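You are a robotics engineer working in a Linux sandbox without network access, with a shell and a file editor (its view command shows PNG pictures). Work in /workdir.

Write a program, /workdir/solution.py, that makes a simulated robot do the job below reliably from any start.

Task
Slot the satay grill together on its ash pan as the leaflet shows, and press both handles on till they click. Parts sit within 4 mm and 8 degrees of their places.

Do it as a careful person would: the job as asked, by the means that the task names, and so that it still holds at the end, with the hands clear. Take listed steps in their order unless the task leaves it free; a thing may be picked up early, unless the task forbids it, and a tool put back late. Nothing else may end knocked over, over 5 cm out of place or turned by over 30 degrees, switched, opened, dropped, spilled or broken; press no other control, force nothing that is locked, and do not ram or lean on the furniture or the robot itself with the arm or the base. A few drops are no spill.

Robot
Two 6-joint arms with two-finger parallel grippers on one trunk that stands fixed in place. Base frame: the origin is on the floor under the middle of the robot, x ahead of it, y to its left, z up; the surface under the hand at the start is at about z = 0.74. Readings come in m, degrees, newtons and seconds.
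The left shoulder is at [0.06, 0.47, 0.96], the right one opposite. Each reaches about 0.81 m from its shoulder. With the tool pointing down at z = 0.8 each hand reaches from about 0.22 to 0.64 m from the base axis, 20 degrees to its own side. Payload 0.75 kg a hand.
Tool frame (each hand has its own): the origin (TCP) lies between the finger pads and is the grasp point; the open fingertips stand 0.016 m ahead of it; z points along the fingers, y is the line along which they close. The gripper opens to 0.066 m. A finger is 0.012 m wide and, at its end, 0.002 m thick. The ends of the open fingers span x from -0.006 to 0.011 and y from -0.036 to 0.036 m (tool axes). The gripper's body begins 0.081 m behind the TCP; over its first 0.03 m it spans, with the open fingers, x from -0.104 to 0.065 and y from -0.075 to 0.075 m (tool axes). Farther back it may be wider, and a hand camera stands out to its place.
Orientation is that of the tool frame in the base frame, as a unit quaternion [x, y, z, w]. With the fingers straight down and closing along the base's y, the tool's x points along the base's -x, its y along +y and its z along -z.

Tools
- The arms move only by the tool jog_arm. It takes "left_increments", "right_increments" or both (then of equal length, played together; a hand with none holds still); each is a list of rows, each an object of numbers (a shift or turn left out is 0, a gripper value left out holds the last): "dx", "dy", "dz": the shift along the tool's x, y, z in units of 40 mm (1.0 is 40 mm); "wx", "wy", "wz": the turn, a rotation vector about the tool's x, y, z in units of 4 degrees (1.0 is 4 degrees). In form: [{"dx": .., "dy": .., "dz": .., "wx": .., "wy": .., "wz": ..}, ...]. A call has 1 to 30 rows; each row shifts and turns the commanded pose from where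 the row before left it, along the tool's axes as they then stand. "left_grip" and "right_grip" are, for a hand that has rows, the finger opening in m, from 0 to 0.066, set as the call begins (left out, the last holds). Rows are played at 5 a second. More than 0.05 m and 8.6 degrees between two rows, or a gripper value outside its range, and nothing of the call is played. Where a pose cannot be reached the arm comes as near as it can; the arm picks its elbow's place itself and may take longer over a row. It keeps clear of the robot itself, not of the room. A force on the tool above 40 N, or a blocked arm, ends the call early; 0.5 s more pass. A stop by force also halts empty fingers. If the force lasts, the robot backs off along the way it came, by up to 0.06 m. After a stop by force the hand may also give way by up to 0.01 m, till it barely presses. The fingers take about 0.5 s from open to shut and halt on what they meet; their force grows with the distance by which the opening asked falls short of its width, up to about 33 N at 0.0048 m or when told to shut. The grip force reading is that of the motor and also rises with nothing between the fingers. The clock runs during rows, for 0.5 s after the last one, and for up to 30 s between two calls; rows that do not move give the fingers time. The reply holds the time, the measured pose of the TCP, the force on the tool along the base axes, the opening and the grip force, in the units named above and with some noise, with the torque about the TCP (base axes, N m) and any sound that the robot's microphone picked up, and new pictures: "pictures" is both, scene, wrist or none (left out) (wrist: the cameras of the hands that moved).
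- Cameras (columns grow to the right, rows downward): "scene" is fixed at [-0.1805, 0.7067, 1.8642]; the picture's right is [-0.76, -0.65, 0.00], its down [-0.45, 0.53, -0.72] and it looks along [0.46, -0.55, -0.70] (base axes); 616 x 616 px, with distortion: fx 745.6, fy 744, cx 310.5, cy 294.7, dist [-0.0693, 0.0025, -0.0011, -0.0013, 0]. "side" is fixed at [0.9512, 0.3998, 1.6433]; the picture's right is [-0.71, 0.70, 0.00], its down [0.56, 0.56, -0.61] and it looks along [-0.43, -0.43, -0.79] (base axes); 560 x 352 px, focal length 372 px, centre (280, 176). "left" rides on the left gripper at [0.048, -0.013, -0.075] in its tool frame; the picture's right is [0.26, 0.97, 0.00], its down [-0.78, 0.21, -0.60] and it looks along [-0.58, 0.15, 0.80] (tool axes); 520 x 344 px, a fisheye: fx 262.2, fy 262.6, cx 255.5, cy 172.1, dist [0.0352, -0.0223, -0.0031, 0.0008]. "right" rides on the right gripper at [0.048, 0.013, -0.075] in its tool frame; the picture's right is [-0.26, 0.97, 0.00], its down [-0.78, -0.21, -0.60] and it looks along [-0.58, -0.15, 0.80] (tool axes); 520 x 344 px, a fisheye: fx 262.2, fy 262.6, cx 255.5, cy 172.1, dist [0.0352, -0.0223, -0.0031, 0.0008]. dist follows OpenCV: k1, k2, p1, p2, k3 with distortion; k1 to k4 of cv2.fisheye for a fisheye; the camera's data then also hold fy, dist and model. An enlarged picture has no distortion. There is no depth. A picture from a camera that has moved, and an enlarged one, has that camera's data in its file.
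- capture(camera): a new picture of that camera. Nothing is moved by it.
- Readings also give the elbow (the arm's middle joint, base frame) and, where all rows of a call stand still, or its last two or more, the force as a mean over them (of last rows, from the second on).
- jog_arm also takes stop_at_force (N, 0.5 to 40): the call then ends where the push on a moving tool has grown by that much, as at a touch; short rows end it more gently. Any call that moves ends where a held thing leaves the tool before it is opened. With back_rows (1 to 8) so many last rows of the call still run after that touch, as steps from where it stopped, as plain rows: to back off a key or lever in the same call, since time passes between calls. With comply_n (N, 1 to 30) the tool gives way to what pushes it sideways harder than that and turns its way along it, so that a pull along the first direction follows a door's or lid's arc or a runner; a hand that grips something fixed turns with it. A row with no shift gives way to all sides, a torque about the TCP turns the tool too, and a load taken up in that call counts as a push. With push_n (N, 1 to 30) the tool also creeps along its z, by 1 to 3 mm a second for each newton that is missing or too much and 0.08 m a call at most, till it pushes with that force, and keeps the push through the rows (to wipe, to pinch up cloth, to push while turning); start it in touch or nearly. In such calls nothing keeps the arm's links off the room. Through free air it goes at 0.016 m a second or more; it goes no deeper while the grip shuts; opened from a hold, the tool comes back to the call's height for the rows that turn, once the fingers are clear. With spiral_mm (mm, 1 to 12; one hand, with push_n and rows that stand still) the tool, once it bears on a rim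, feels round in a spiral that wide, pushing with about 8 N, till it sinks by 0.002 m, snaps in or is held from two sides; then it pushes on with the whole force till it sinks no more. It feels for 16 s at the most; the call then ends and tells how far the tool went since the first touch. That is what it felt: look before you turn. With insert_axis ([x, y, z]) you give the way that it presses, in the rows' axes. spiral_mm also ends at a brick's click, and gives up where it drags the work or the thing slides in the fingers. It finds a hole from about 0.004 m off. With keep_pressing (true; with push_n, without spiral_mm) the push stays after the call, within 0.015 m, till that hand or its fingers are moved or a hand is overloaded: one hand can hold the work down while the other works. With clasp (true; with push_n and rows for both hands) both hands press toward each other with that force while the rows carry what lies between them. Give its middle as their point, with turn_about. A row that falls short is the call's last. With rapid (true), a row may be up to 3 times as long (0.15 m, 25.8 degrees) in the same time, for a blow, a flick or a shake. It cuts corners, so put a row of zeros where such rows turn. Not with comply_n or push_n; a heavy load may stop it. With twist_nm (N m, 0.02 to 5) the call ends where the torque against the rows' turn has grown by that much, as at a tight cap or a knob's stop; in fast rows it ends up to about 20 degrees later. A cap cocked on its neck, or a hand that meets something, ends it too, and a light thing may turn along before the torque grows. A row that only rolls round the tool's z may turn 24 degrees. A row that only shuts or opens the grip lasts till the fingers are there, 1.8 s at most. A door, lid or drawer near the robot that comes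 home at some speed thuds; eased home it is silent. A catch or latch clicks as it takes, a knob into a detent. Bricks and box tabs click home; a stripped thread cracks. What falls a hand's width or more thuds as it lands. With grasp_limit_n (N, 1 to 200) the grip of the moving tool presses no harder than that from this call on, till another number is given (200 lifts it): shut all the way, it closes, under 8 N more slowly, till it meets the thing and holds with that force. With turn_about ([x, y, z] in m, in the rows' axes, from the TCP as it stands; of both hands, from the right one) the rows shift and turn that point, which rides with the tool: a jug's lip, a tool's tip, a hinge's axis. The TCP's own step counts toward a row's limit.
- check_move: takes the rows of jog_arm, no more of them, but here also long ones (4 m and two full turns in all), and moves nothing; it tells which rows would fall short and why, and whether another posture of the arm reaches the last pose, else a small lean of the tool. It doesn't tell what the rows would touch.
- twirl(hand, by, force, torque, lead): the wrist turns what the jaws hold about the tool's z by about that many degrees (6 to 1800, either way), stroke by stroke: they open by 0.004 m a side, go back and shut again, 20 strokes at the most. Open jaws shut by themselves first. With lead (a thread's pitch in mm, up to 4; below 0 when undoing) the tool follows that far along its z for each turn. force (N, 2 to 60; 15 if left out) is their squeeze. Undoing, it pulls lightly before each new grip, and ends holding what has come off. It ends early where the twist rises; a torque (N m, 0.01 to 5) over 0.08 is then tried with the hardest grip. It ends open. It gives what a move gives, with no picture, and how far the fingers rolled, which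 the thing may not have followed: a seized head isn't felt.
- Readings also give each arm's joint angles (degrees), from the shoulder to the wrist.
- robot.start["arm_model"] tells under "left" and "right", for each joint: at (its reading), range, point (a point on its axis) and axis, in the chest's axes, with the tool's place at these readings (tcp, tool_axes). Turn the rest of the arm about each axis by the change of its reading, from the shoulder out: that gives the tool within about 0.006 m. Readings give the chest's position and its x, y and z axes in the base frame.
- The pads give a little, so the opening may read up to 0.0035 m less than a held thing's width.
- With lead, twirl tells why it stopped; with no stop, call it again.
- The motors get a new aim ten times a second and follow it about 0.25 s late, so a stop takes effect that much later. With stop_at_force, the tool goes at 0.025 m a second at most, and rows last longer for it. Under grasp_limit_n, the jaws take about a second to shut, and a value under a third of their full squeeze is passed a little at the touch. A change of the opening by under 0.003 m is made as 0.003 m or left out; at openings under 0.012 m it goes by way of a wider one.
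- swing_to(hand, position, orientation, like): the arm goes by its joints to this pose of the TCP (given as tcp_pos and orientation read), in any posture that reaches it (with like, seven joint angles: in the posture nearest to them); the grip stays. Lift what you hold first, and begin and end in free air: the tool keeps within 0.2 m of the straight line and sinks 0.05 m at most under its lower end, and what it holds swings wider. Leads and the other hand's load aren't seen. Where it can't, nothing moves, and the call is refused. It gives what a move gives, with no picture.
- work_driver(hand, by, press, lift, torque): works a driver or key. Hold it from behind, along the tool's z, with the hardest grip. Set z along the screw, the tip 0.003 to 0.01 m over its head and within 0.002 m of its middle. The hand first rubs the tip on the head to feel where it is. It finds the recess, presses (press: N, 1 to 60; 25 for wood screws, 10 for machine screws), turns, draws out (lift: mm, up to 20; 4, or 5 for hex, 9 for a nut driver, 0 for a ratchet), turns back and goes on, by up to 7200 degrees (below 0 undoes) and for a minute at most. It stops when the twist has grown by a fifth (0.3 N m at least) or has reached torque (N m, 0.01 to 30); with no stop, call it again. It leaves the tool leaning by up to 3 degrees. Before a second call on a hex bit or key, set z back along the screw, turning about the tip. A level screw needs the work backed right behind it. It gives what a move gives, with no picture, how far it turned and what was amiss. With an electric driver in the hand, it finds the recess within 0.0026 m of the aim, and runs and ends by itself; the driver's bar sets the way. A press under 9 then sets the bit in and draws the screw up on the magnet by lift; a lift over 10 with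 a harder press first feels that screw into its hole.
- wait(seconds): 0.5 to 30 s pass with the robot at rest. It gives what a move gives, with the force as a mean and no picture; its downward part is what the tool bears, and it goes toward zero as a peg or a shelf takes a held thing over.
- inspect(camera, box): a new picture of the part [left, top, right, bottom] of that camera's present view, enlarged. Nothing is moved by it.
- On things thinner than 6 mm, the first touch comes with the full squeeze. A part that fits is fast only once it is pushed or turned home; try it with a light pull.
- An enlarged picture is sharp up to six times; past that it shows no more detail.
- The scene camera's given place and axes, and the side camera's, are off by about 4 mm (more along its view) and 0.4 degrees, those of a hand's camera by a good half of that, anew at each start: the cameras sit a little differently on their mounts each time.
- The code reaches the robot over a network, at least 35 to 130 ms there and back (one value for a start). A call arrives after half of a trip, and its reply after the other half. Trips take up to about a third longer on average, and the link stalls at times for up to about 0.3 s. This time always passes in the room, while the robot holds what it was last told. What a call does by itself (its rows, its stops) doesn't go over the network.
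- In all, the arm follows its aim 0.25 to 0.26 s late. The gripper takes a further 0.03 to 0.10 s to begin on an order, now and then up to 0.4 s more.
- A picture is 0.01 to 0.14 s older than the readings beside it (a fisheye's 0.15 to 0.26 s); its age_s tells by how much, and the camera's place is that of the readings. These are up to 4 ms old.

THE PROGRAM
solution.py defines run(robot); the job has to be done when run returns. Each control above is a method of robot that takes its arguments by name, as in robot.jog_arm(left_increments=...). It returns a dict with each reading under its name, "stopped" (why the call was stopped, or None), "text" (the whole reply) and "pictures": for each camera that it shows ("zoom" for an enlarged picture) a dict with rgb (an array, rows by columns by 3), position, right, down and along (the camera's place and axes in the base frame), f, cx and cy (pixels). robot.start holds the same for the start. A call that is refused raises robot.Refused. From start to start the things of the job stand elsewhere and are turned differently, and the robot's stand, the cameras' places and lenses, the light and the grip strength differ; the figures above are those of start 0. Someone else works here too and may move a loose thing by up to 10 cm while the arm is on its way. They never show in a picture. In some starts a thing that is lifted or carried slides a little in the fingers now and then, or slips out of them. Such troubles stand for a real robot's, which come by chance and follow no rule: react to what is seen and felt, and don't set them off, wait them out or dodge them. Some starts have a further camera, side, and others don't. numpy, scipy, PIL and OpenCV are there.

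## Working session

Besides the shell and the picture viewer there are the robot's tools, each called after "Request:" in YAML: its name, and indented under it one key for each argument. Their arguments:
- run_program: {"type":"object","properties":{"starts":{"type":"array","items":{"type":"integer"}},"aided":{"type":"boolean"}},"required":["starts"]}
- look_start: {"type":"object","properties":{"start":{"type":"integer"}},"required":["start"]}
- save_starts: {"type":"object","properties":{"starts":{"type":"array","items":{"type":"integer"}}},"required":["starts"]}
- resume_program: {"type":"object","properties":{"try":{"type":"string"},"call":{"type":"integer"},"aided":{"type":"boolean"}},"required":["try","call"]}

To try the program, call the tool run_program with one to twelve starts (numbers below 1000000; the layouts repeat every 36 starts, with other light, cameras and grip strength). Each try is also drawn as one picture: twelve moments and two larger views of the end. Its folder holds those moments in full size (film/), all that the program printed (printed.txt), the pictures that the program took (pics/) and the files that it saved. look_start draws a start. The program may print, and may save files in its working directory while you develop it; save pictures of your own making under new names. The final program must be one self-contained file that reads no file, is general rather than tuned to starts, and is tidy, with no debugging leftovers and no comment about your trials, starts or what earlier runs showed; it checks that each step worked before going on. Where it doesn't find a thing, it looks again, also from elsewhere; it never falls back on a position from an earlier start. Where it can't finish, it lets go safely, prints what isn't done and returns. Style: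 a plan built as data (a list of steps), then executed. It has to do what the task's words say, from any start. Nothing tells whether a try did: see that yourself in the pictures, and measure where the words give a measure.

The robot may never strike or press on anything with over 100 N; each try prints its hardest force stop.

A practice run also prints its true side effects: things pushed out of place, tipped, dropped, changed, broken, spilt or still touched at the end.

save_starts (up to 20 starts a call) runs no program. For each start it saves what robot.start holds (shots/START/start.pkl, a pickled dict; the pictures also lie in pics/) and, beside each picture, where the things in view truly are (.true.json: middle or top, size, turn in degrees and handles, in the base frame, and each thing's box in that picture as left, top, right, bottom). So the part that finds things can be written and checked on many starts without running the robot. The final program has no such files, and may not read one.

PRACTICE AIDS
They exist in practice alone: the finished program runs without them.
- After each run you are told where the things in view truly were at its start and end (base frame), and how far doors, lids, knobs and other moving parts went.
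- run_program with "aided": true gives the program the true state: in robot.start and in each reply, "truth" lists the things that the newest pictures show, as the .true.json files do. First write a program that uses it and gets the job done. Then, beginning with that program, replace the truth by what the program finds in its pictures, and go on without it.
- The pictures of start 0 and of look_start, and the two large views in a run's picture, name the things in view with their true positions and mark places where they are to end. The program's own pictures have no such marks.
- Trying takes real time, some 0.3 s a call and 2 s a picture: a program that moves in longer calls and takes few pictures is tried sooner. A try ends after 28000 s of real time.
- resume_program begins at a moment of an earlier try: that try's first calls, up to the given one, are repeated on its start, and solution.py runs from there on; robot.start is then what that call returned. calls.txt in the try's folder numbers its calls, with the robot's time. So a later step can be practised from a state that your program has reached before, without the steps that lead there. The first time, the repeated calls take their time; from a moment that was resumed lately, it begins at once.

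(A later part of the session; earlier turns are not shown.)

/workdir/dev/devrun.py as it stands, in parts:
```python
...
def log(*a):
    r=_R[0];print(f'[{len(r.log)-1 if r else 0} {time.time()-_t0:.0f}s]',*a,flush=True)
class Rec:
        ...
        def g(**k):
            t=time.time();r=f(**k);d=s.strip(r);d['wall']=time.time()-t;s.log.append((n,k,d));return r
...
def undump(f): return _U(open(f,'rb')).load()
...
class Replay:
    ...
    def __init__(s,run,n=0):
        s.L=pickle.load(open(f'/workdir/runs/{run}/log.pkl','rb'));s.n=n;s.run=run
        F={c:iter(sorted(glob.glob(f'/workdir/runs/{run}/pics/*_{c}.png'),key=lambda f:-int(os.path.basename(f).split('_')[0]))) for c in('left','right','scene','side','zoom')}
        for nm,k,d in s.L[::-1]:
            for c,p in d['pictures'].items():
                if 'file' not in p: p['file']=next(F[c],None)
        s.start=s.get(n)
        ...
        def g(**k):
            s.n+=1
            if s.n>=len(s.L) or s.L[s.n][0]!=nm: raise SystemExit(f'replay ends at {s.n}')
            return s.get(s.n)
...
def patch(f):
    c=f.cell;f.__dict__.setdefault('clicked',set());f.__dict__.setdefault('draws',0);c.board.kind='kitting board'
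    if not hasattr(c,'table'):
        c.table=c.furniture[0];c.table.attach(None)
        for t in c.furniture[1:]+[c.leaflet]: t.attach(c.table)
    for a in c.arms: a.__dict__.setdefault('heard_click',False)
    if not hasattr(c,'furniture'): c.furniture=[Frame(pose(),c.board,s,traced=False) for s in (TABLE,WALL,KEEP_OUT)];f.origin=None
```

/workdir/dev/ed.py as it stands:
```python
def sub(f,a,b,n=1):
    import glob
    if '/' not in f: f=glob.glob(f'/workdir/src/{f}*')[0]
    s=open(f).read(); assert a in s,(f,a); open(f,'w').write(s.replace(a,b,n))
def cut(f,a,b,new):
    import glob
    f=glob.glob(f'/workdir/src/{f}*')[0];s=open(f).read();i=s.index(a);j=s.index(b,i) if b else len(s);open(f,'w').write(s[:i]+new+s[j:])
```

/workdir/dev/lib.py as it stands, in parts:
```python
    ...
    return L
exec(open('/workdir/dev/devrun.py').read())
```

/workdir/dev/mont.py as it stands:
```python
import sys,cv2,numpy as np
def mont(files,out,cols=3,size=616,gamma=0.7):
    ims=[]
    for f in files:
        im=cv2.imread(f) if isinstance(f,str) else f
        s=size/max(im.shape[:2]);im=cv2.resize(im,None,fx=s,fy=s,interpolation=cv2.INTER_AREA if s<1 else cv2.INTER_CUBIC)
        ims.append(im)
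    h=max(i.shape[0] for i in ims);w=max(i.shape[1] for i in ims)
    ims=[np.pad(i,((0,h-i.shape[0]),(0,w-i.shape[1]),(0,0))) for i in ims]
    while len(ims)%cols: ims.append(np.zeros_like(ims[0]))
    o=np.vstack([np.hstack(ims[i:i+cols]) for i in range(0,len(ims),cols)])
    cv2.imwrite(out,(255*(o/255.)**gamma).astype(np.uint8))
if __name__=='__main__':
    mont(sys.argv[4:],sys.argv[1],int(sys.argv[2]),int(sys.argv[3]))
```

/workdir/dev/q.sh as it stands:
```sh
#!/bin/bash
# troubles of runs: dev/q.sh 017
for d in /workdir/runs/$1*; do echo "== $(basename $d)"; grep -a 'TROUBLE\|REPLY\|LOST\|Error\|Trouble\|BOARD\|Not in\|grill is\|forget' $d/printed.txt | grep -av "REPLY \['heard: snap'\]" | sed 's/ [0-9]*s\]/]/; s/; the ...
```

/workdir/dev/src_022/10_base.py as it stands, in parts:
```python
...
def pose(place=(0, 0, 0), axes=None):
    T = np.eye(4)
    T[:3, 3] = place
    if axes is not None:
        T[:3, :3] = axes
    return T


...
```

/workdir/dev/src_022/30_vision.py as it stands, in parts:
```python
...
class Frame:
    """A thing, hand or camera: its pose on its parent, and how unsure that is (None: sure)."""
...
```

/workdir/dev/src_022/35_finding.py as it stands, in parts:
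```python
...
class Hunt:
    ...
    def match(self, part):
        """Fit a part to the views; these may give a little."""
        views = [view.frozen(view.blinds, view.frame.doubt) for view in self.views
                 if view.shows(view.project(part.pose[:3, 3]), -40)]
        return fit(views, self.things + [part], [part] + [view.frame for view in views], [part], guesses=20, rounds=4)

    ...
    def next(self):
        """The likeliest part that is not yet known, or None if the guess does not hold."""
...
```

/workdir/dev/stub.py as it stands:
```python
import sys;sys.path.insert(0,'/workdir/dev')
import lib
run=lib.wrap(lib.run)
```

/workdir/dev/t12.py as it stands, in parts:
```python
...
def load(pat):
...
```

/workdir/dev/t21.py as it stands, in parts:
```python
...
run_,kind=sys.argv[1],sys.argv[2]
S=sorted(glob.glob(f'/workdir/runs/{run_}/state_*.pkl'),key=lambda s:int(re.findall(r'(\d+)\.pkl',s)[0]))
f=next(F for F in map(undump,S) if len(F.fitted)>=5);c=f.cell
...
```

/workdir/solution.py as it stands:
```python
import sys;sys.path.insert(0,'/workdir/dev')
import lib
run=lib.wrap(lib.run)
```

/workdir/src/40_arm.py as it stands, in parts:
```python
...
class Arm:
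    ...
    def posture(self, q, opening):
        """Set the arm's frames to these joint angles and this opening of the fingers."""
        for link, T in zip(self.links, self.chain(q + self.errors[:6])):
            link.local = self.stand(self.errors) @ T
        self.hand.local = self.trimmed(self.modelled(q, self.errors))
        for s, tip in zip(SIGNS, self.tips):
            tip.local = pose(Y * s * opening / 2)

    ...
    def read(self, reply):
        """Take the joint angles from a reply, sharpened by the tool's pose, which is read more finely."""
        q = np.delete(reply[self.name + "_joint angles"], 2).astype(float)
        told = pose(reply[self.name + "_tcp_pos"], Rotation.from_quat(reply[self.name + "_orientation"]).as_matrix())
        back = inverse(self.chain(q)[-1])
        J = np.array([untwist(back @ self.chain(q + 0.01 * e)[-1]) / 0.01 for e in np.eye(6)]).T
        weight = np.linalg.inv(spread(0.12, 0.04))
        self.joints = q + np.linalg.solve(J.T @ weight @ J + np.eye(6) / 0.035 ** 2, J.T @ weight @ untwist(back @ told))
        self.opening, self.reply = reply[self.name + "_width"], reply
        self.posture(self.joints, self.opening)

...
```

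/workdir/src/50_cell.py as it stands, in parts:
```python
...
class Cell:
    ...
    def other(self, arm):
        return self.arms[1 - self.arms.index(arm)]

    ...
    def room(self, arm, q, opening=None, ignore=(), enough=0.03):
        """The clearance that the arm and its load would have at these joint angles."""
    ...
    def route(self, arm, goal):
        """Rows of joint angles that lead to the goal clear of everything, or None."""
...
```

```bash
cd /workdir && cat >> dev/devrun.py <<'E'

    if not any(t.shape is PLATFORM for t in c.furniture): c.furniture.append(Frame(pose(),shape=PLATFORM,traced=False))
E
cat > dev/t22.py <<'E'
import sys;sys.path.insert(0,'/workdir/dev')
import lib
from lib import *
from multiprocessing import Pool
lib.log=lambda *a:None
def one(d):
    L=pickle.load(open(d+'/log.pkl','rb'));out=[]
    T=[(int(m[1]),m[2],int(m[3])) for m in (re.match(r'\[(\d+) \d+s\] travel (\w+) (\d+)',l) for l in open(d+'/printed.txt',errors='ignore')) if m]
    for s in glob.glob(d+'/state_*.pkl'):
        n=int(re.findall(r'(\d+)\.pkl',s)[0]);t=next((t for t in T if t[0]>n),None)
        if not t or t[0]>n+3: continue
        f=undump(s);patch(f);c=f.cell;a=c.arms[HANDS.index(t[1])];g=np.delete(L[t[0]][2][t[1]+'_joint angles'],2)
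        t0=time.time();p=c.route(a,g);dt=time.time()-t0
        if p is None: out.append((os.path.basename(d),n,t,None,round(c.room(a,g)/MM,1),round(c.room(a,a.joints)/MM,1)));continue
        P=np.array([a.joints]+p);z=(P[1:,2]<54)
        out.append((os.path.basename(d),n,t,len(p),round(dt,1),round(min(a.joints[2],g[2])),round(P[:,2].min()),round(np.abs(np.diff(P[:,0]))[z].max(initial=0),1)))
    return out
R=sum(Pool(os.cpu_count()).map(one,sorted(glob.glob('/workdir/runs/'+sys.argv[1]+'*'))),[])
print(len(R),'none',[r for r in R if r[3] is None])
G=[r for r in R if r[3]]
print('rows old/new',sum(r[2][2] for r in G),sum(r[3] for r in G),'time max',max(r[4] for r in G))
for r in sorted(G,key=lambda r:r[6])[:14]: print(*r)
print('deeper',[r for r in G if r[6]<min(r[5],55)-1])
E
nproc; time python3 dev/t22.py 022
```

```text
2
356 none [('022_start0', 580, (583, 'right', 35), None, -9.1, 22.6), ('022_start0', 591, (593, 'left', 20), None, -19.1, 30.0), ('022_start0', 192, (194, 'left', 16), None, -24.4, 17.9), ('022_start0', 439, (442, 'left', 44), None, 10.9, 19.3), ('022_start0', 470, (472, 'right', 16), None, -10.8, 21.9), ('022_start0', 361, (364, 'right', 36), None, -18.6, 21.8), ('022_start0', 278, (280, 'right', 18), None, -20.4, 20.0), ('022_start10', 652, (654, 'left', 20), None, -30.3, 30.0), ('022_start10', 268, (270, 'right', 18), None, -6.6, 19.5), ('022_start10', 464, (467, 'left', 49), None, 11.1, 20.0), ('022_start10', 144, (146, 'left', 21), None, -12.7, 21.4), ('022_start10', 642, (644, 'right', 21), None, -6.3, 19.1), ('022_start11', 620, (622, 'left', 19), None, -16.4, 30.0), ('022_start11', 303, (305, 'right', 24), None, -14.5, 18.6), ('022_start11', 152, (154, 'left', 29), None, -9.6, 20.3), ('022_start11', 197, (199, 'left', 18), None, -27.5, 26.0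), ('022_start11', 384, (387, 'right', 33), None, -18.3, 19.4), ('022_start11', 462, (465, 'left', 53), None, 10.4, 16.7), ('022_start11', 609, (612, 'right', 30), None, -9.4, 22.7), ('022_start11', 495, (497, 'right', 21), None, -4.4, 18.0), ('022_start15', 426, (429, 'right', 36), None, -8.4, 24.1), ('022_start15', 635, (638, 'right', 34), None, -0.7, 21.7), ('022_start15', 646, (648, 'left', 20), None, -23.1, 30.0), ('022_start15', 280, (283, 'right', 36), None, -8.6, 23.1), ('022_start16', 268, (270, 'right', 20), None, -20.0, 19.6), ('022_start16', 168, (170, 'left', 26), None, 10.1, -0.2), ('022_start16', 144, (147, 'left', 22), None, -8.0, 20.4), ('022_start16', 362, (365, 'right', 2), None, -1.3, -1.5), ('022_start3', 729, (731, 'right', 28), None, 1.0, 22.3), ('022_start3', 739, (741, 'left', 25), None, -28.2, 30.0), ('022_start3', 424, (426, 'right', 25), None, -25.4, 20.8), ('022_start3', 385, (387, 'right', 18), None, -21.9, 16.9), ('022_start3', 434, (436, 'left', 20), None, -16.6, 30.0), ('022_start3', 586, (589, 'right', 33), None, -10.0, 21.7), ('022_start3', 483, (486, 'right', 36), None, -19.5, 22.9), ('022_start39', 234, (236, 'left', 19), None, -8.0, 22.3), ('022_start39', 275, (277, 'left', 21), None, -21.0, 21.9), ('022_start39', 324, (326, 'right', 18), None, -19.3, 15.3), ('022_start40', 174, (177, 'left', 42), None, -4.8, 21.7), ('022_start40', 424, (426, 'left', 20), None, -16.6, 30.0), ('022_start40', 748, (750, 'left', 28), None, -24.0, 30.0), ('022_start40', 592, (595, 'left', 46), None, -11.6, 19.1), ('022_start40', 544, (547, 'left', 49), None, -26.2, 17.2), ('022_start40', 474, (476, 'right', 20), None, -19.1, 22.4), ('022_start40', 314, (316, 'left', 21), None, -1.7, 23.5), ('022_start40', 355, (357, 'right', 24), None, -4.2, 19.8), ('022_start40',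 737, (740, 'right', 27), None, -7.0, 21.4), ('022_start40', 414, (416, 'right', 23), None, 13.0, 21.2), ('022_start40', 575, (577, 'right', 22), None, -26.5, 22.7), ('022_start40', 254, (256, 'left', 16), None, -18.8, 20.6), ('022_start40', 623, (626, 'right', 37), None, -10.4, 23.9), ('022_start6', 395, (398, 'right', 23), None, 11.1, 19.0), ('022_start6', 316, (318, 'left', 21), None, -21.6, 21.3), ('022_start6', 351, (353, 'right', 18), None, -21.6, 20.0), ('022_start6', 536, (538, 'right', 21), None, -16.3, 23.4), ('022_start6', 504, (507, 'left', 49), None, 4.6, 20.4), ('022_start6', 263, (265, 'left', 19), None, -5.2, 21.4), ('022_start6', 705, (707, 'right', 22), None, 6.7, 17.8), ('022_start6', 407, (409, 'left', 20), None, -31.0, 30.0), ('022_start6', 584, (586, 'right', 18), None, -11.6, 20.7), ('022_start6', 551, (554, 'left', 38), None, 11.1, 20.0), ('022_start6', 459, (462, 'right', 36), None, -20.8, 21.0), ('022_start6', 715, (718, 'left', 31), None, -21.7, 30.0), ('022_start7', 577, (579, 'right', 24), None, -21.7, 20.2), ('022_start7', 605, (607, 'left', 21), None, -18.2, 30.0), ('022_start7', 297, (299, 'right', 24), None, -15.2, 22.3), ('022_start7', 433, (436, 'right', 39), None, -3.4, 22.3), ('022_start7', 185, (188, 'right', 49), None, -10.2, 14.3), ('022_start7', 217, (219, 'left', 18), None, -6.8, 22.6)]
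rows old/new 7152 7965 time max 0.8
022_start16 330 (331, 'right', 3) 15 0.1 21 21 0.0
022_start11 266 (267, 'left', 5) 53 0.1 24 24 0.0
022_start39 358 (361, 'right', 21) 42 0.2 32 32 0.0
022_start6 304 (306, 'left', 35) 45 0.2 41 41 0.0
022_start3 503 (505, 'right', 41) 53 0.2 42 42 0.0
022_start40 269 (270, 'right', 11) 22 0.1 42 42 0.0
022_start3 310 (311, 'left', 14) 30 0.1 43 43 0.0
022_start0 318 (319, 'right', 22) 32 0.3 45 45 0.0
022_start10 551 (553, 'right', 42) 58 0.1 45 45 0.0
022_start3 334 (336, 'left', 35) 47 0.2 45 45 0.0
022_start0 350 (352, 'right', 27) 36 0.2 46 46 0.0
022_start10 562 (564, 'right', 42) 58 0.2 47 47 0.0
022_start6 420 (421, 'left', 14) 24 0.1 47 47 0.0
022_start0 241 (243, 'left', 25) 38 0.5 48 48 0.0
deeper []
real	0m34.570s
user	0m52.847s
sys	0m1.205s
```

```bash
cd /workdir && python3 - <<'E'
import sys;sys.path.insert(0,'/workdir/dev')
from ed import *
sub('/workdir/dev/t22.py',"        if p is None: out.append","""        if p is None:
            o=c.other(a);r=np.r_[RESTING[:5],o.joints[5]]
            if c.route(o,r): o.joints=r;o.trim=None;o.posture(r,o.opening);p=c.route(a,g)
        if p is None: out.append""")
sub('/workdir/dev/t22.py',"[:14]","[:0]")
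E
python3 dev/t22.py 022 | cut -c1-900
```

```text
356 none [('022_start16', 362, (365, 'right', 2), None, -1.3, -1.5)]
rows old/new 8996 9938 time max 0.7
deeper []
```

```bash
cd /workdir && cp dev/stub.py solution.py && rm -rf dev/src_023 && cp -r src dev/src_023 && df -h . | tail -1
```

```text
/dev/vda        252G  7.7G   74G  10% /
```

Request:
run_program:
  starts: [16,39,37,38,41,42,44,45,48,49,50,53]

```text
start 16: the program ran to its end; ended at 827 s after 549 calls; force stops 0; side effects: none; picture: runs/023_start16/film.png
truly, at the start (base frame, m): end plate middle [0.44, 0.18, 0.802], turned -90.0 degrees; end plate middle [0.44, 0.32, 0.802], turned -90.0 degrees; dividing plate middle [0.44, 0.25, 0.781], turned -90.0 degrees; side plate middle [0.622, 0.265, 0.784], turned -90.0 degrees; side plate middle [0.562, 0.265, 0.784], turned -90.0 degrees; charcoal grate middle [0.619, -0.244, 0.773], turned 129.0 degrees; charcoal grate middle [0.639, -0.434, 0.769], turned -129.0 degrees; grill bar middle [0.444, -0.193, 0.754], turned -90.0 degrees; grill bar middle [0.421, -0.279, 0.754], turned 87.0 degrees; grill bar middle [0.336, -0.423, 0.751], turned -35.0 degrees; grill bar middle [0.444, -0.307, 0.754], turned -90.0 degrees; grill bar middle [0.536, -0.435, 0.754], turned 164.0 degrees; wooden handle middle [0.467, -0.373, 0.762], turned 151.0 degrees; wooden handle middle [0.485, -0.238, 0.762], turned -87.0 degrees; grill kitting board middle [0.51, -0.025, 0.753], turned -90.0 degrees; ash pan middle [0.525, -0.025, 0.76], turned -90.0 degrees
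truly, at the end (base frame, m): end plate middle [0.525, -0.125, 0.808], turned 90.0 degrees; end plate middle [0.525, 0.075, 0.808], turned -90.0 degrees; dividing plate middle [0.525, -0.025, 0.787], turned -90.0 degrees; side plate middle [0.478, -0.025, 0.806], turned -90.0 degrees; side plate middle [0.572, -0.025, 0.806], turned -90.0 degrees; charcoal grate middle [0.527, 0.024, 0.779], turned 90.0 degrees; charcoal grate middle [0.526, -0.075, 0.779], turned -90.0 degrees; grill bar middle [0.524, 0.01, 0.839], turned -90.0 degrees; grill bar middle [0.421, -0.279, 0.754], turned 87.0 degrees; grill bar middle [0.397, 0.014, 0.754], turned 170.0 degrees; grill bar middle [0.444, -0.307, 0.754], turned -90.0 degrees; grill bar middle [0.525, -0.025, 0.839], turned -90.0 degrees; wooden handle middle [0.467, -0.373, 0.762], turned 151.0 degrees; wooden handle middle [0.485, -0.238, 0.762], turned -87.0 degrees

start 39: the program ran to its end; ended at 1080 s after 727 calls; force stops 0; side effects: none; picture: runs/023_start39/film.png
truly, at the start (base frame, m): end plate middle [0.49, 0.18, 0.802], turned -90.0 degrees; end plate middle [0.49, 0.32, 0.802], turned -90.0 degrees; dividing plate middle [0.49, 0.25, 0.781], turned -90.0 degrees; side plate middle [0.672, 0.265, 0.784], turned -90.0 degrees; side plate middle [0.612, 0.265, 0.784], turned -90.0 degrees; charcoal grate middle [0.614, -0.24, 0.773], turned -114.0 degrees; charcoal grate middle [0.686, -0.397, 0.773], turned -73.0 degrees; grill bar middle [0.456, -0.19, 0.754], turned 36.0 degrees; grill bar middle [0.719, -0.201, 0.754], turned -3.0 degrees; grill bar middle [0.476, -0.28, 0.754], turned -88.0 degrees; grill bar middle [0.447, -0.305, 0.754], turned 89.0 degrees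; grill bar middle [0.494, -0.345, 0.754], turned -90.0 degrees; wooden handle middle [0.56, -0.423, 0.762], turned 110.0 degrees; wooden handle middle [0.458, -0.469, 0.759], turned -30.0 degrees; ash pan middle [0.575, -0.025, 0.76], turned -90.0 degrees; grill kitting board middle [0.56, -0.025, 0.753], turned -90.0 degrees
truly, at the end (base frame, m): end plate middle [0.531, 0.074, 0.808], turned -85.0 degrees; end plate middle [0.547, -0.126, 0.808], turned -85.0 degrees; dividing plate middle [0.539, -0.025, 0.787], turned 95.0 degrees; side plate middle [0.492, -0.029, 0.806], turned -85.0 degrees; side plate middle [0.586, -0.022, 0.806], turned -85.0 degrees; charcoal grate middle [0.543, -0.077, 0.779], turned -85.0 degrees; charcoal grate middle [0.535, 0.024, 0.779], turned -85.0 degrees; grill bar middle [0.536, 0.011, 0.839], turned 94.0 degrees; grill bar middle [0.545, -0.097, 0.839], turned -85.0 degrees; grill bar middle [0.533, 0.046, 0.839], turned -85.0 degrees; grill bar middle [0.542, -0.061, 0.839], turned -85.0 degrees; grill bar middle [0.54, -0.026, 0.839], turned 95.0 degrees; wooden handle middle [0.547, -0.126, 0.856], turned 94.0 degrees; wooden handle middle [0.531, 0.074, 0.856], turned 94.0 degrees

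start 37: the program ran to its end; ended at 1838 s after 1056 calls; force stops 1, the hardest at 40 N; side effects: none; picture: runs/023_start37/film.png
truly, at the start (base frame, m): end plate middle [0.44, 0.18, 0.802], turned -90.0 degrees; end plate middle [0.44, 0.32, 0.802], turned -90.0 degrees; dividing plate middle [0.44, 0.25, 0.781], turned -90.0 degrees; side plate middle [0.622, 0.265, 0.784], turned -90.0 degrees; side plate middle [0.562, 0.265, 0.784], turned -90.0 degrees; charcoal grate middle [0.584, -0.23, 0.773], turned -70.0 degrees; charcoal grate middle [0.548, -0.408, 0.773], turned -2.0 degrees; grill bar middle [0.444, -0.193, 0.754], turned -90.0 degrees; grill bar middle [0.333, -0.402, 0.744], turned -179.0 degrees; grill bar middle [0.444, -0.269, 0.754], turned -90.0 degrees; grill bar middle [0.444, -0.307, 0.754], turned -90.0 degrees; grill bar middle [0.623, -0.392, 0.754], turned 6.0 degrees; wooden handle middle [0.334, -0.294, 0.759], turned 71.0 degrees; wooden handle middle [0.408, -0.433, 0.762], turned 175.0 degrees; grill kitting board middle [0.51, -0.025, 0.753], turned -90.0 degrees; ash pan middle [0.525, -0.025, 0.76], turned -90.0 degrees
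truly, at the end (base frame, m): end plate middle [0.528, -0.122, 0.808], turned 90.0 degrees; end plate middle [0.527, 0.078, 0.808], turned 90.0 degrees; dividing plate middle [0.528, -0.022, 0.787], turned -90.0 degrees; side plate middle [0.48, -0.022, 0.806], turned -90.0 degrees; side plate middle [0.574, -0.022, 0.806], turned -90.0 degrees; charcoal grate middle [0.528, 0.028, 0.779], turned -90.0 degrees; charcoal grate middle [0.526, -0.072, 0.779], turned -90.0 degrees; grill bar middle [0.528, 0.049, 0.839], turned 90.0 degrees; grill bar middle [0.527, -0.094, 0.839], turned -90.0 degrees; grill bar middle [0.528, -0.022, 0.839], turned 90.0 degrees; grill bar middle [0.528, 0.013, 0.839], turned -90.0 degrees; grill bar middle [0.526, -0.058, 0.839], turned -90.0 degrees; wooden handle middle [0.333, -0.293, 0.758], turned 73.0 degrees; wooden handle middle [0.336, -0.227, 0.752], turned -176.0 degrees

start 38: the program ran to its end; ended at 1150 s after 734 calls; force stops 0; side effects: none; picture: runs/023_start38/film.png
truly, at the start (base frame, m): end plate middle [0.44, 0.18, 0.802], turned -90.0 degrees; end plate middle [0.44, 0.32, 0.802], turned -90.0 degrees; dividing plate middle [0.44, 0.25, 0.781], turned -90.0 degrees; side plate middle [0.622, 0.265, 0.784], turned -90.0 degrees; side plate middle [0.562, 0.265, 0.784], turned -90.0 degrees; charcoal grate middle [0.609, -0.252, 0.773], turned -136.0 degrees; charcoal grate middle [0.642, -0.39, 0.769], turned -95.0 degrees; grill bar middle [0.451, -0.218, 0.754], turned 80.0 degrees; grill bar middle [0.465, -0.465, 0.744], turned -89.0 degrees; grill bar middle [0.337, -0.216, 0.744], turned -177.0 degrees; grill bar middle [0.444, -0.307, 0.754], turned -90.0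 degrees; grill bar middle [0.48, -0.349, 0.754], turned -82.0 degrees; wooden handle middle [0.34, -0.362, 0.76], turned -135.0 degrees; wooden handle middle [0.532, -0.417, 0.762], turned 92.0 degrees; ash pan middle [0.525, -0.025, 0.76], turned -90.0 degrees; grill kitting board middle [0.51, -0.025, 0.753], turned -90.0 degrees
truly, at the end (base frame, m): end plate middle [0.525, 0.075, 0.808], turned 90.0 degrees; end plate middle [0.525, -0.125, 0.808], turned -90.0 degrees; dividing plate middle [0.525, -0.025, 0.787], turned 90.0 degrees; side plate middle [0.478, -0.025, 0.806], turned -90.0 degrees; side plate middle [0.572, -0.025, 0.806], turned -90.0 degrees; charcoal grate middle [0.526, -0.075, 0.779], turned -90.0 degrees; charcoal grate middle [0.524, 0.025, 0.779], turned -90.0 degrees; grill bar middle [0.525, 0.047, 0.839], turned -90.0 degrees; grill bar middle [0.524, -0.097, 0.839], turned 90.0 degrees; grill bar middle [0.525, -0.06, 0.839], turned -175.0 degrees; grill bar middle [0.524, 0.011, 0.839], turned -90.0 degrees; grill bar middle [0.525, -0.024, 0.839], turned 90.0 degrees; wooden handle middle [0.525, 0.075, 0.856], turned 90.0 degrees; wooden handle middle [0.525, -0.125, 0.856], turned -90.0 degrees

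start 41: the program ran to its end; ended at 1110 s after 708 calls; force stops 0; side effects: none; picture: runs/023_start41/film.png
truly, at the start (base frame, m): end plate middle [0.44, 0.18, 0.802], turned -90.0 degrees; end plate middle [0.44, 0.32, 0.802], turned -90.0 degrees; dividing plate middle [0.44, 0.25, 0.781], turned -90.0 degrees; side plate middle [0.622, 0.265, 0.784], turned -90.0 degrees; side plate middle [0.562, 0.265, 0.784], turned -90.0 degrees; charcoal grate middle [0.598, -0.24, 0.773], turned -90.0 degrees; charcoal grate middle [0.569, -0.383, 0.773], turned -173.0 degrees; grill bar middle [0.444, -0.193, 0.754], turned -90.0 degrees; grill bar middle [0.444, -0.231, 0.754], turned -90.0 degrees; grill bar middle [0.444, -0.269, 0.754], turned -90.0 degrees; grill bar middle [0.394, -0.295, 0.754], turned -90.0 degrees; grill bar middle [0.339, -0.186, 0.75], turned -15.0 degrees; wooden handle middle [0.425, -0.356, 0.762], turned 53.0 degrees; wooden handle middle [0.493, -0.486, 0.751], turned -125.0 degrees; grill kitting board middle [0.51, -0.025, 0.753], turned -90.0 degrees; ash pan middle [0.525, -0.025, 0.76], turned -90.0 degrees
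truly, at the end (base frame, m): end plate middle [0.525, 0.074, 0.808], turned -90.0 degrees; end plate middle [0.526, -0.125, 0.808], turned -90.0 degrees; dividing plate middle [0.525, -0.025, 0.787], turned 90.0 degrees; side plate middle [0.478, -0.026, 0.806], turned -90.0 degrees; side plate middle [0.573, -0.026, 0.806], turned -90.0 degrees; charcoal grate middle [0.523, 0.025, 0.779], turned -90.0 degrees; charcoal grate middle [0.524, -0.076, 0.779], turned 90.0 degrees; grill bar middle [0.525, -0.026, 0.839], turned -90.0 degrees; grill bar middle [0.526, 0.01, 0.839], turned -90.0 degrees; grill bar middle [0.527, -0.061, 0.839], turned 90.0 degrees; grill bar middle [0.525, 0.046, 0.839], turned 90.0 degrees; grill bar middle [0.526, -0.097, 0.839], turned -90.0 degrees; wooden handle middle [0.526, -0.125, 0.856], turned -91.0 degrees; wooden handle middle [0.525, 0.074, 0.856], turned -90.0 degrees

start 42: the program ran to its end; ended at 1453 s after 846 calls; force stops 0; side effects: none; picture: runs/023_start42/film.png
truly, at the start (base frame, m): end plate middle [0.49, 0.18, 0.802], turned -90.0 degrees; end plate middle [0.49, 0.32, 0.802], turned -90.0 degrees; dividing plate middle [0.49, 0.25, 0.781], turned -90.0 degrees; side plate middle [0.672, 0.265, 0.784], turned -90.0 degrees; side plate middle [0.612, 0.265, 0.784], turned -90.0 degrees; charcoal grate middle [0.648, -0.24, 0.773], turned -90.0 degrees; charcoal grate middle [0.721, -0.434, 0.769], turned -119.0 degrees; grill bar middle [0.528, -0.258, 0.754], turned -95.0 degrees; grill bar middle [0.494, -0.231, 0.754], turned -90.0 degrees; grill bar middle [0.381, -0.257, 0.744], turned -8.0 degrees; grill bar middle [0.494, -0.307, 0.754], turned -90.0 degrees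; grill bar middle [0.494, -0.345, 0.754], turned -90.0 degrees; wooden handle middle [0.524, -0.468, 0.759], turned -147.0 degrees; wooden handle middle [0.603, -0.368, 0.762], turned 164.0 degrees; grill kitting board middle [0.56, -0.025, 0.753], turned -90.0 degrees; ash pan middle [0.575, -0.025, 0.76], turned -90.0 degrees
truly, at the end (base frame, m): end plate middle [0.533, 0.075, 0.808], turned -86.0 degrees; end plate middle [0.548, -0.125, 0.808], turned -86.0 degrees; dividing plate middle [0.54, -0.025, 0.787], turned 94.0 degrees; side plate middle [0.493, -0.029, 0.806], turned -86.0 degrees; side plate middle [0.587, -0.022, 0.806], turned -86.0 degrees; charcoal grate middle [0.544, -0.075, 0.779], turned -86.0 degrees; charcoal grate middle [0.537, 0.025, 0.779], turned -86.0 degrees; grill bar middle [0.534, 0.047, 0.839], turned -86.0 degrees; grill bar middle [0.544, -0.061, 0.839], turned -86.0 degrees; grill bar middle [0.545, -0.098, 0.839], turned 1.0 degrees; grill bar middle [0.541, -0.025, 0.839], turned 94.0 degrees; grill bar middle [0.539, 0.01, 0.839], turned -86.0 degrees; wooden handle middle [0.533, 0.075, 0.856], turned -86.0 degrees; wooden handle middle [0.548, -0.125, 0.856], turned 94.0 degrees

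start 44: the program ran to its end; ended at 1094 s after 766 calls; force stops 0; side effects: none; picture: runs/023_start44/film.png
truly, at the start (base frame, m): end plate middle [0.39, 0.13, 0.802], turned -90.0 degrees; end plate middle [0.39, 0.27, 0.802], turned -90.0 degrees; dividing plate middle [0.39, 0.2, 0.781], turned -90.0 degrees; side plate middle [0.572, 0.215, 0.784], turned -90.0 degrees; side plate middle [0.512, 0.215, 0.784], turned -90.0 degrees; charcoal grate middle [0.548, -0.29, 0.773], turned -90.0 degrees; charcoal grate middle [0.548, -0.42, 0.773], turned -90.0 degrees; grill bar middle [0.394, -0.243, 0.754], turned -90.0 degrees; grill bar middle [0.394, -0.281, 0.754], turned -90.0 degrees; grill bar middle [0.612, -0.396, 0.754], turned -2.0 degrees; grill bar middle [0.464, -0.373, 0.754], turned 9.0 degrees; grill bar middle [0.296, -0.433, 0.753], turned -27.0 degrees; wooden handle middle [0.461, -0.484, 0.762], turned 132.0 degrees; wooden handle middle [0.405, -0.342, 0.762], turned -108.0 degrees; grill kitting board middle [0.46, -0.075, 0.753], turned -90.0 degrees; ash pan middle [0.475, -0.075, 0.76], turned -90.0 degrees
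truly, at the end (base frame, m): end plate middle [0.474, 0.025, 0.808], turned -90.0 degrees; end plate middle [0.475, -0.175, 0.808], turned -90.0 degrees; dividing plate middle [0.475, -0.075, 0.787], turned 90.0 degrees; side plate middle [0.428, -0.075, 0.806], turned -90.0 degrees; side plate middle [0.521, -0.075, 0.806], turned -90.0 degrees; charcoal grate middle [0.473, -0.025, 0.779], turned -90.0 degrees; charcoal grate middle [0.474, -0.125, 0.779], turned -90.0 degrees; grill bar middle [0.474, -0.039, 0.839], turned -90.0 degrees; grill bar middle [0.474, -0.002, 0.839], turned 90.0 degrees; grill bar middle [0.475, -0.146, 0.839], turned -90.0 degrees; grill bar middle [0.475, -0.074, 0.839], turned -90.0 degrees; grill bar middle [0.475, -0.111, 0.839], turned 90.0 degrees; wooden handle middle [0.474, 0.024, 0.856], turned 90.0 degrees; wooden handle middle [0.475, -0.175, 0.856], turned -90.0 degrees; green work t-shirt middle [0.643, 0.492, 0.784], its own corners (two of the hem, then the upper outer ends) [[0.737, 0.5, 0.743], [0.633, 0.474, 0.742], [0.724, 0.621, 0.752], [0.712, 0.433, 0.741]], the middle of its top edge [0.533, 0.524, 0.745], 12% lying open

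start 45: the program ran to its end; ended at 1077 s after 641 calls; force stops 0; side effects: none; picture: runs/023_start45/film.png
truly, at the start (base frame, m): end plate middle [0.44, 0.18, 0.802], turned -90.0 degrees; end plate middle [0.44, 0.32, 0.802], turned -90.0 degrees; dividing plate middle [0.44, 0.25, 0.781], turned -90.0 degrees; side plate middle [0.622, 0.265, 0.784], turned -90.0 degrees; side plate middle [0.562, 0.265, 0.784], turned -90.0 degrees; charcoal grate middle [0.588, -0.286, 0.773], turned 93.0 degrees; charcoal grate middle [0.637, -0.455, 0.769], turned 53.0 degrees; grill bar middle [0.444, -0.193, 0.754], turned -90.0 degrees; grill bar middle [0.435, -0.443, 0.754], turned -129.0 degrees; grill bar middle [0.333, -0.257, 0.744], turned -5.0 degrees; grill bar middle [0.344, -0.452, 0.744], turned -176.0 degrees; grill bar middle [0.439, -0.306, 0.754], turned 98.0 degrees; wooden handle middle [0.686, -0.29, 0.759], turned 64.0 degrees; wooden handle middle [0.58, -0.197, 0.762], turned 114.0 degrees; grill kitting board middle [0.51, -0.025, 0.753], turned -90.0 degrees; ash pan middle [0.525, -0.025, 0.76], turned -90.0 degrees
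truly, at the end (base frame, m): end plate middle [0.525, -0.125, 0.808], turned 90.0 degrees; end plate middle [0.526, 0.075, 0.808], turned 90.0 degrees; dividing plate middle [0.525, -0.025, 0.787], turned 90.0 degrees; side plate middle [0.478, -0.025, 0.806], turned -90.0 degrees; side plate middle [0.572, -0.025, 0.806], turned -90.0 degrees; charcoal grate middle [0.525, -0.076, 0.779], turned 90.0 degrees; charcoal grate middle [0.524, 0.025, 0.779], turned 90.0 degrees; grill bar middle [0.525, 0.047, 0.839], turned 90.0 degrees; grill bar middle [0.524, -0.025, 0.839], turned -90.0 degrees; grill bar middle [0.402, -0.087, 0.754], turned 2.0 degrees; grill bar middle [0.525, -0.061, 0.839], turned 90.0 degrees; grill bar middle [0.525, 0.011, 0.839], turned 90.0 degrees; wooden handle middle [0.686, -0.29, 0.759], turned 64.0 degrees; wooden handle middle [0.58, -0.197, 0.762], turned 114.0 degrees

start 48: the program ran to its end; ended at 1390 s after 879 calls; force stops 0; side effects: none; picture: runs/023_start48/film.png
truly, at the start (base frame, m): end plate middle [0.44, 0.18, 0.802], turned -90.0 degrees; end plate middle [0.44, 0.32, 0.802], turned -90.0 degrees; dividing plate middle [0.44, 0.25, 0.781], turned -90.0 degrees; side plate middle [0.622, 0.265, 0.784], turned -90.0 degrees; side plate middle [0.562, 0.265, 0.784], turned -90.0 degrees; charcoal grate middle [0.598, -0.24, 0.773], turned -90.0 degrees; charcoal grate middle [0.57, -0.356, 0.773], turned -4.0 degrees; grill bar middle [0.444, -0.193, 0.754], turned -90.0 degrees; grill bar middle [0.444, -0.231, 0.754], turned -90.0 degrees; grill bar middle [0.444, -0.269, 0.754], turned -90.0 degrees; grill bar middle [0.34, -0.282, 0.75], turned -12.0 degrees; grill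 bar middle [0.358, -0.447, 0.754], turned 169.0 degrees; wooden handle middle [0.573, -0.462, 0.76], turned 126.0 degrees; wooden handle middle [0.418, -0.425, 0.762], turned 35.0 degrees; grill kitting board middle [0.51, -0.025, 0.753], turned -90.0 degrees; ash pan middle [0.525, -0.025, 0.76], turned -90.0 degrees
truly, at the end (base frame, m): end plate middle [0.526, -0.125, 0.808], turned 90.0 degrees; end plate middle [0.526, 0.075, 0.808], turned 90.0 degrees; dividing plate middle [0.526, -0.025, 0.787], turned 90.0 degrees; side plate middle [0.479, -0.025, 0.806], turned -90.0 degrees; side plate middle [0.574, -0.025, 0.806], turned -90.0 degrees; charcoal grate middle [0.526, 0.024, 0.779], turned -90.0 degrees; charcoal grate middle [0.527, -0.075, 0.779], turned -90.0 degrees; grill bar middle [0.527, 0.047, 0.839], turned 90.0 degrees; grill bar middle [0.525, -0.061, 0.839], turned -90.0 degrees; grill bar middle [0.527, -0.025, 0.839], turned 90.0 degrees; grill bar middle [0.527, -0.097, 0.839], turned -90.0 degrees; grill bar middle [0.525, 0.011, 0.839], turned 90.0 degrees; wooden handle middle [0.526, 0.076, 0.856], turned -90.0 degrees; wooden handle middle [0.526, -0.125, 0.856], turned -89.0 degrees

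start 49: the program ran to its end; ended at 967 s after 646 calls; force stops 0; side effects: none; picture: runs/023_start49/film.png
truly, at the start (base frame, m): end plate middle [0.44, 0.18, 0.802], turned -90.0 degrees; end plate middle [0.44, 0.32, 0.802], turned -90.0 degrees; dividing plate middle [0.44, 0.25, 0.781], turned -90.0 degrees; side plate middle [0.622, 0.265, 0.784], turned -90.0 degrees; side plate middle [0.562, 0.265, 0.784], turned -90.0 degrees; charcoal grate middle [0.626, -0.262, 0.773], turned 18.0 degrees; charcoal grate middle [0.608, -0.422, 0.773], turned -78.0 degrees; grill bar middle [0.335, -0.447, 0.75], turned -18.0 degrees; grill bar middle [0.41, -0.357, 0.754], turned -92.0 degrees; grill bar middle [0.444, -0.269, 0.754], turned -90.0 degrees; grill bar middle [0.328, -0.256, 0.744], turned -174.0 degrees; grill bar middle [0.36, -0.146, 0.754], turned 74.0 degrees; wooden handle middle [0.485, -0.48, 0.751], turned -154.0 degrees; wooden handle middle [0.414, -0.41, 0.762], turned 0.0 degrees; grill kitting board middle [0.51, -0.025, 0.753], turned -90.0 degrees; ash pan middle [0.525, -0.025, 0.76], turned -90.0 degrees
truly, at the end (base frame, m): end plate middle [0.525, 0.075, 0.808], turned 90.0 degrees; end plate middle [0.526, -0.125, 0.808], turned -90.0 degrees; dividing plate middle [0.526, -0.025, 0.787], turned -90.0 degrees; side plate middle [0.478, -0.025, 0.806], turned -90.0 degrees; side plate middle [0.572, -0.025, 0.806], turned -90.0 degrees; charcoal grate middle [0.526, 0.025, 0.779], turned 90.0 degrees; charcoal grate middle [0.525, -0.076, 0.779], turned -90.0 degrees; grill bar middle [0.526, 0.047, 0.839], turned -89.0 degrees; grill bar middle [0.526, -0.061, 0.839], turned 90.0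 degrees; grill bar middle [0.525, -0.025, 0.839], turned 91.0 degrees; grill bar middle [0.527, -0.097, 0.839], turned -90.0 degrees; grill bar middle [0.524, 0.011, 0.839], turned 90.0 degrees; wooden handle middle [0.525, 0.075, 0.856], turned -90.0 degrees; wooden handle middle [0.526, -0.125, 0.856], turned 90.0 degrees

start 50: the program ran to its end; ended at 704 s after 449 calls; force stops 0; side effects: none; picture: runs/023_start50/film.png
truly, at the start (base frame, m): end plate middle [0.44, 0.18, 0.802], turned -90.0 degrees; end plate middle [0.44, 0.32, 0.802], turned -90.0 degrees; dividing plate middle [0.44, 0.25, 0.781], turned -90.0 degrees; side plate middle [0.622, 0.265, 0.784], turned -90.0 degrees; side plate middle [0.562, 0.265, 0.784], turned -90.0 degrees; charcoal grate middle [0.598, -0.24, 0.773], turned -90.0 degrees; charcoal grate middle [0.598, -0.37, 0.773], turned -90.0 degrees; grill bar middle [0.444, -0.193, 0.754], turned -90.0 degrees; grill bar middle [0.341, -0.336, 0.751], turned 15.0 degrees; grill bar middle [0.595, -0.166, 0.754], turned 92.0 degrees; grill bar middle [0.426, -0.238, 0.754], turned 88.0 degrees; grill bar middle [0.534, -0.276, 0.754], turned -2.0 degrees; wooden handle middle [0.511, -0.393, 0.762], turned 25.0 degrees; wooden handle middle [0.666, -0.427, 0.762], turned 0.0 degrees; grill kitting board middle [0.51, -0.025, 0.753], turned -90.0 degrees; ash pan middle [0.525, -0.025, 0.76], turned -90.0 degrees
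truly, at the end (base frame, m): end plate middle [0.525, 0.075, 0.808], turned 90.0 degrees; end plate middle [0.524, -0.125, 0.808], turned -90.0 degrees; dividing plate middle [0.525, -0.025, 0.787], turned -90.0 degrees; side plate middle [0.477, -0.025, 0.806], turned -90.0 degrees; side plate middle [0.572, -0.025, 0.806], turned -90.0 degrees; charcoal grate middle [0.526, 0.026, 0.779], turned -91.0 degrees; charcoal grate middle [0.523, -0.076, 0.779], turned -91.0 degrees; grill bar middle [0.444, -0.193, 0.754], turned -90.0 degrees; grill bar middle [0.34, -0.336, 0.75], turned 14.0 degrees; grill bar middle [0.595, -0.166, 0.754], turned 92.0 degrees; grill bar middle [0.4, -0.006, 0.754], turned 172.0 degrees; grill bar middle [0.534, -0.276, 0.754], turned -2.0 degrees; wooden handle middle [0.511, -0.393, 0.762], turned 25.0 degrees; wooden handle middle [0.666, -0.427, 0.762], turned 0.0 degrees

start 53: the program ran to its end; ended at 1027 s after 624 calls; force stops 0; side effects: none; picture: runs/023_start53/film.png
truly, at the start (base frame, m): end plate middle [0.44, 0.18, 0.802], turned -90.0 degrees; end plate middle [0.44, 0.32, 0.802], turned -90.0 degrees; dividing plate middle [0.44, 0.25, 0.781], turned -90.0 degrees; side plate middle [0.622, 0.265, 0.784], turned -90.0 degrees; side plate middle [0.562, 0.265, 0.784], turned -90.0 degrees; charcoal grate middle [0.598, -0.24, 0.773], turned -90.0 degrees; charcoal grate middle [0.598, -0.37, 0.773], turned -90.0 degrees; grill bar middle [0.444, -0.193, 0.754], turned -90.0 degrees; grill bar middle [0.341, -0.256, 0.751], turned -23.0 degrees; grill bar middle [0.444, -0.269, 0.754], turned -90.0 degrees; grill bar middle [0.576, -0.458, 0.753], turned 72.0 degrees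; grill bar middle [0.444, -0.345, 0.754], turned -90.0 degrees; wooden handle middle [0.366, -0.467, 0.759], turned -52.0 degrees; wooden handle middle [0.316, -0.375, 0.751], turned -178.0 degrees; grill kitting board middle [0.51, -0.025, 0.753], turned -90.0 degrees; ash pan middle [0.525, -0.025, 0.76], turned -90.0 degrees
truly, at the end (base frame, m): end plate middle [0.526, 0.075, 0.808], turned 90.0 degrees; end plate middle [0.526, -0.125, 0.808], turned -90.0 degrees; dividing plate middle [0.526, -0.025, 0.787], turned -90.0 degrees; side plate middle [0.48, -0.025, 0.806], turned -90.0 degrees; side plate middle [0.574, -0.025, 0.806], turned -90.0 degrees; charcoal grate middle [0.526, 0.025, 0.779], turned -90.0 degrees; charcoal grate middle [0.526, -0.075, 0.779], turned -90.0 degrees; grill bar middle [0.528, 0.046, 0.839], turned 90.0 degrees; grill bar middle [0.526, -0.061, 0.839], turned 90.0 degrees; grill bar middle [0.526, -0.025, 0.839], turned 90.0 degrees; grill bar middle [0.574, -0.467, 0.744], turned 87.0 degrees; grill bar middle [0.526, 0.011, 0.839], turned -90.0 degrees; wooden handle middle [0.366, -0.468, 0.759], turned -53.0 degrees; wooden handle middle [0.316, -0.375, 0.751], turned -178.0 degrees; green work t-shirt middle [0.693, 0.543, 0.784], its own corners (two of the hem, then the upper outer ends) [[0.787, 0.551, 0.743], [0.683, 0.525, 0.742], [0.774, 0.671, 0.752], [0.762, 0.483, 0.741]], the middle of its top edge [0.583, 0.575, 0.745], 12% lying open
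```

```bash
cd /workdir; dev/q.sh 023 110
```

```text
== 023_start16
 1 [456] REPLY ['stopped in row 5 (right hand): the held thing left the tool
 1 [456] TROUBLE the bar slipped out of the right hand
 1 [463] TROUBLE the bar has moved
 1 [487] TROUBLE the left hand does not get hold of the bar
 1 [501] TROUBLE the left hand does not get hold of the bar
 1 [515] TROUBLE the left hand does not get hold of the bar
 1 [529] TROUBLE the left hand does not get hold of the bar
 2 Trouble: the left hand does not get hold of the bar
 1 Not in place: outer left bar, inner right bar, outer right bar, right handle, left handle
== 023_start37
 1 [511] LOST bar
 1 [733] TROUBLE the right handle does not go in
 1 [797] TROUBLE the right handle does not go in
 1 [859] TROUBLE the right handle does not go in
 1 [922] TROUBLE the right handle does not go in
 1 [989] TROUBLE the right handle does not go in
 1 [1051] TROUBLE the right handle does not go in
 1 Trouble: the right handle does not go in
 1 [1054] REPLY ['stopped in row 10 (right hand): the force on the tool passed its limit at 40 N 
 1 [1056] REPLY ['heard: thud'] [11.4, 3.7, 4.1]
 1 Not in place: right handle, left handle
== 023_start38
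 1 [403] TROUBLE the grate has slid in the fingers
 1 The grill is together and both handles have clicked.
== 023_start39
 1 [217] BOARD AT [-35.53 -1.88 0. -0.01 0. 4.48] [53, 52, 354, 360, 359]
 1 [549] LOST bar
 1 The grill is together and both handles have clicked.
== 023_start41
 1 [555] TROUBLE the bar has slid in the fingers
 1 The grill is together and both handles have clicked.
== 023_start42
 1 [141] REPLY ['stopped in row 7 (left hand): the held thing left the tool
 1 [141] TROUBLE the end plate slipped out of the left hand
 1 [265] BOARD AT [-35.2 -1.25 -0. 0.01 0.01 4.35] [94, 147, 594, 595, 598]
 1 [418] TROUBLE the grate has moved
 1 [639] TROUBLE the bar has moved
 1 [644] TROUBLE the bar has moved
 1 The grill is together and both handles have clicked.
== 023_start44
 1 The grill is together and both handles have clicked.
== 023_start45
 1 [596] TROUBLE the bar has slid in the fingers
 1 [602] TROUBLE the bar has slid in the fingers
 1 [608] TROUBLE the bar has slid in the fingers
 1 [614] TROUBLE the bar has slid in the fingers
 1 [620] TROUBLE the bar has slid in the fingers
 1 [626] TROUBLE the bar has slid in the fingers
 1 Trouble: the bar has slid in the fingers
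 1 Trouble: the bar is not seen in the right hand
 1 Not in place: outer right bar, right handle, left handle
== 023_start48
 1 [301] TROUBLE the side plate has slid in the fingers
 1 [417] LOST grate
 1 [445] REPLY ['stopped in row 7 (right hand): the held thing left the tool
 1 [445] TROUBLE the grate slipped out of the right hand
 1 The grill is together and both handles have clicked.
== 023_start49
 1 The grill is together and both handles have clicked.
== 023_start50
 1 [353] REPLY ['stopped in row 6 (right hand): the held thing left the tool
 1 [353] TROUBLE the bar slipped out of the right hand
 1 [367] REPLY ['stopped in row 6 (right hand): the held thing left the tool
 1 [367] TROUBLE the bar slipped out of the right hand
 1 [374] TROUBLE the bar has moved
 1 [380] TROUBLE the bar has moved
 1 [428] TROUBLE the bar has slid in the fingers
 1 [434] TROUBLE the bar has slid in the fingers
 1 Trouble: the bar has slid in the fingers
 1 Trouble: the bar is not seen in the right hand
 1 Not in place: middle bar, inner left bar, outer left bar, inner right bar, outer right bar, right handle, l
== 023_start53
 1 [290] TROUBLE the side plate has slid in the fingers
 1 [438] TROUBLE the grate has slid in the fingers
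 6 [623] TROUBLE the right arm finds no free way
 1 Trouble: the right arm finds no free way
 1 Not in place: outer right bar, right handle, left handle
```

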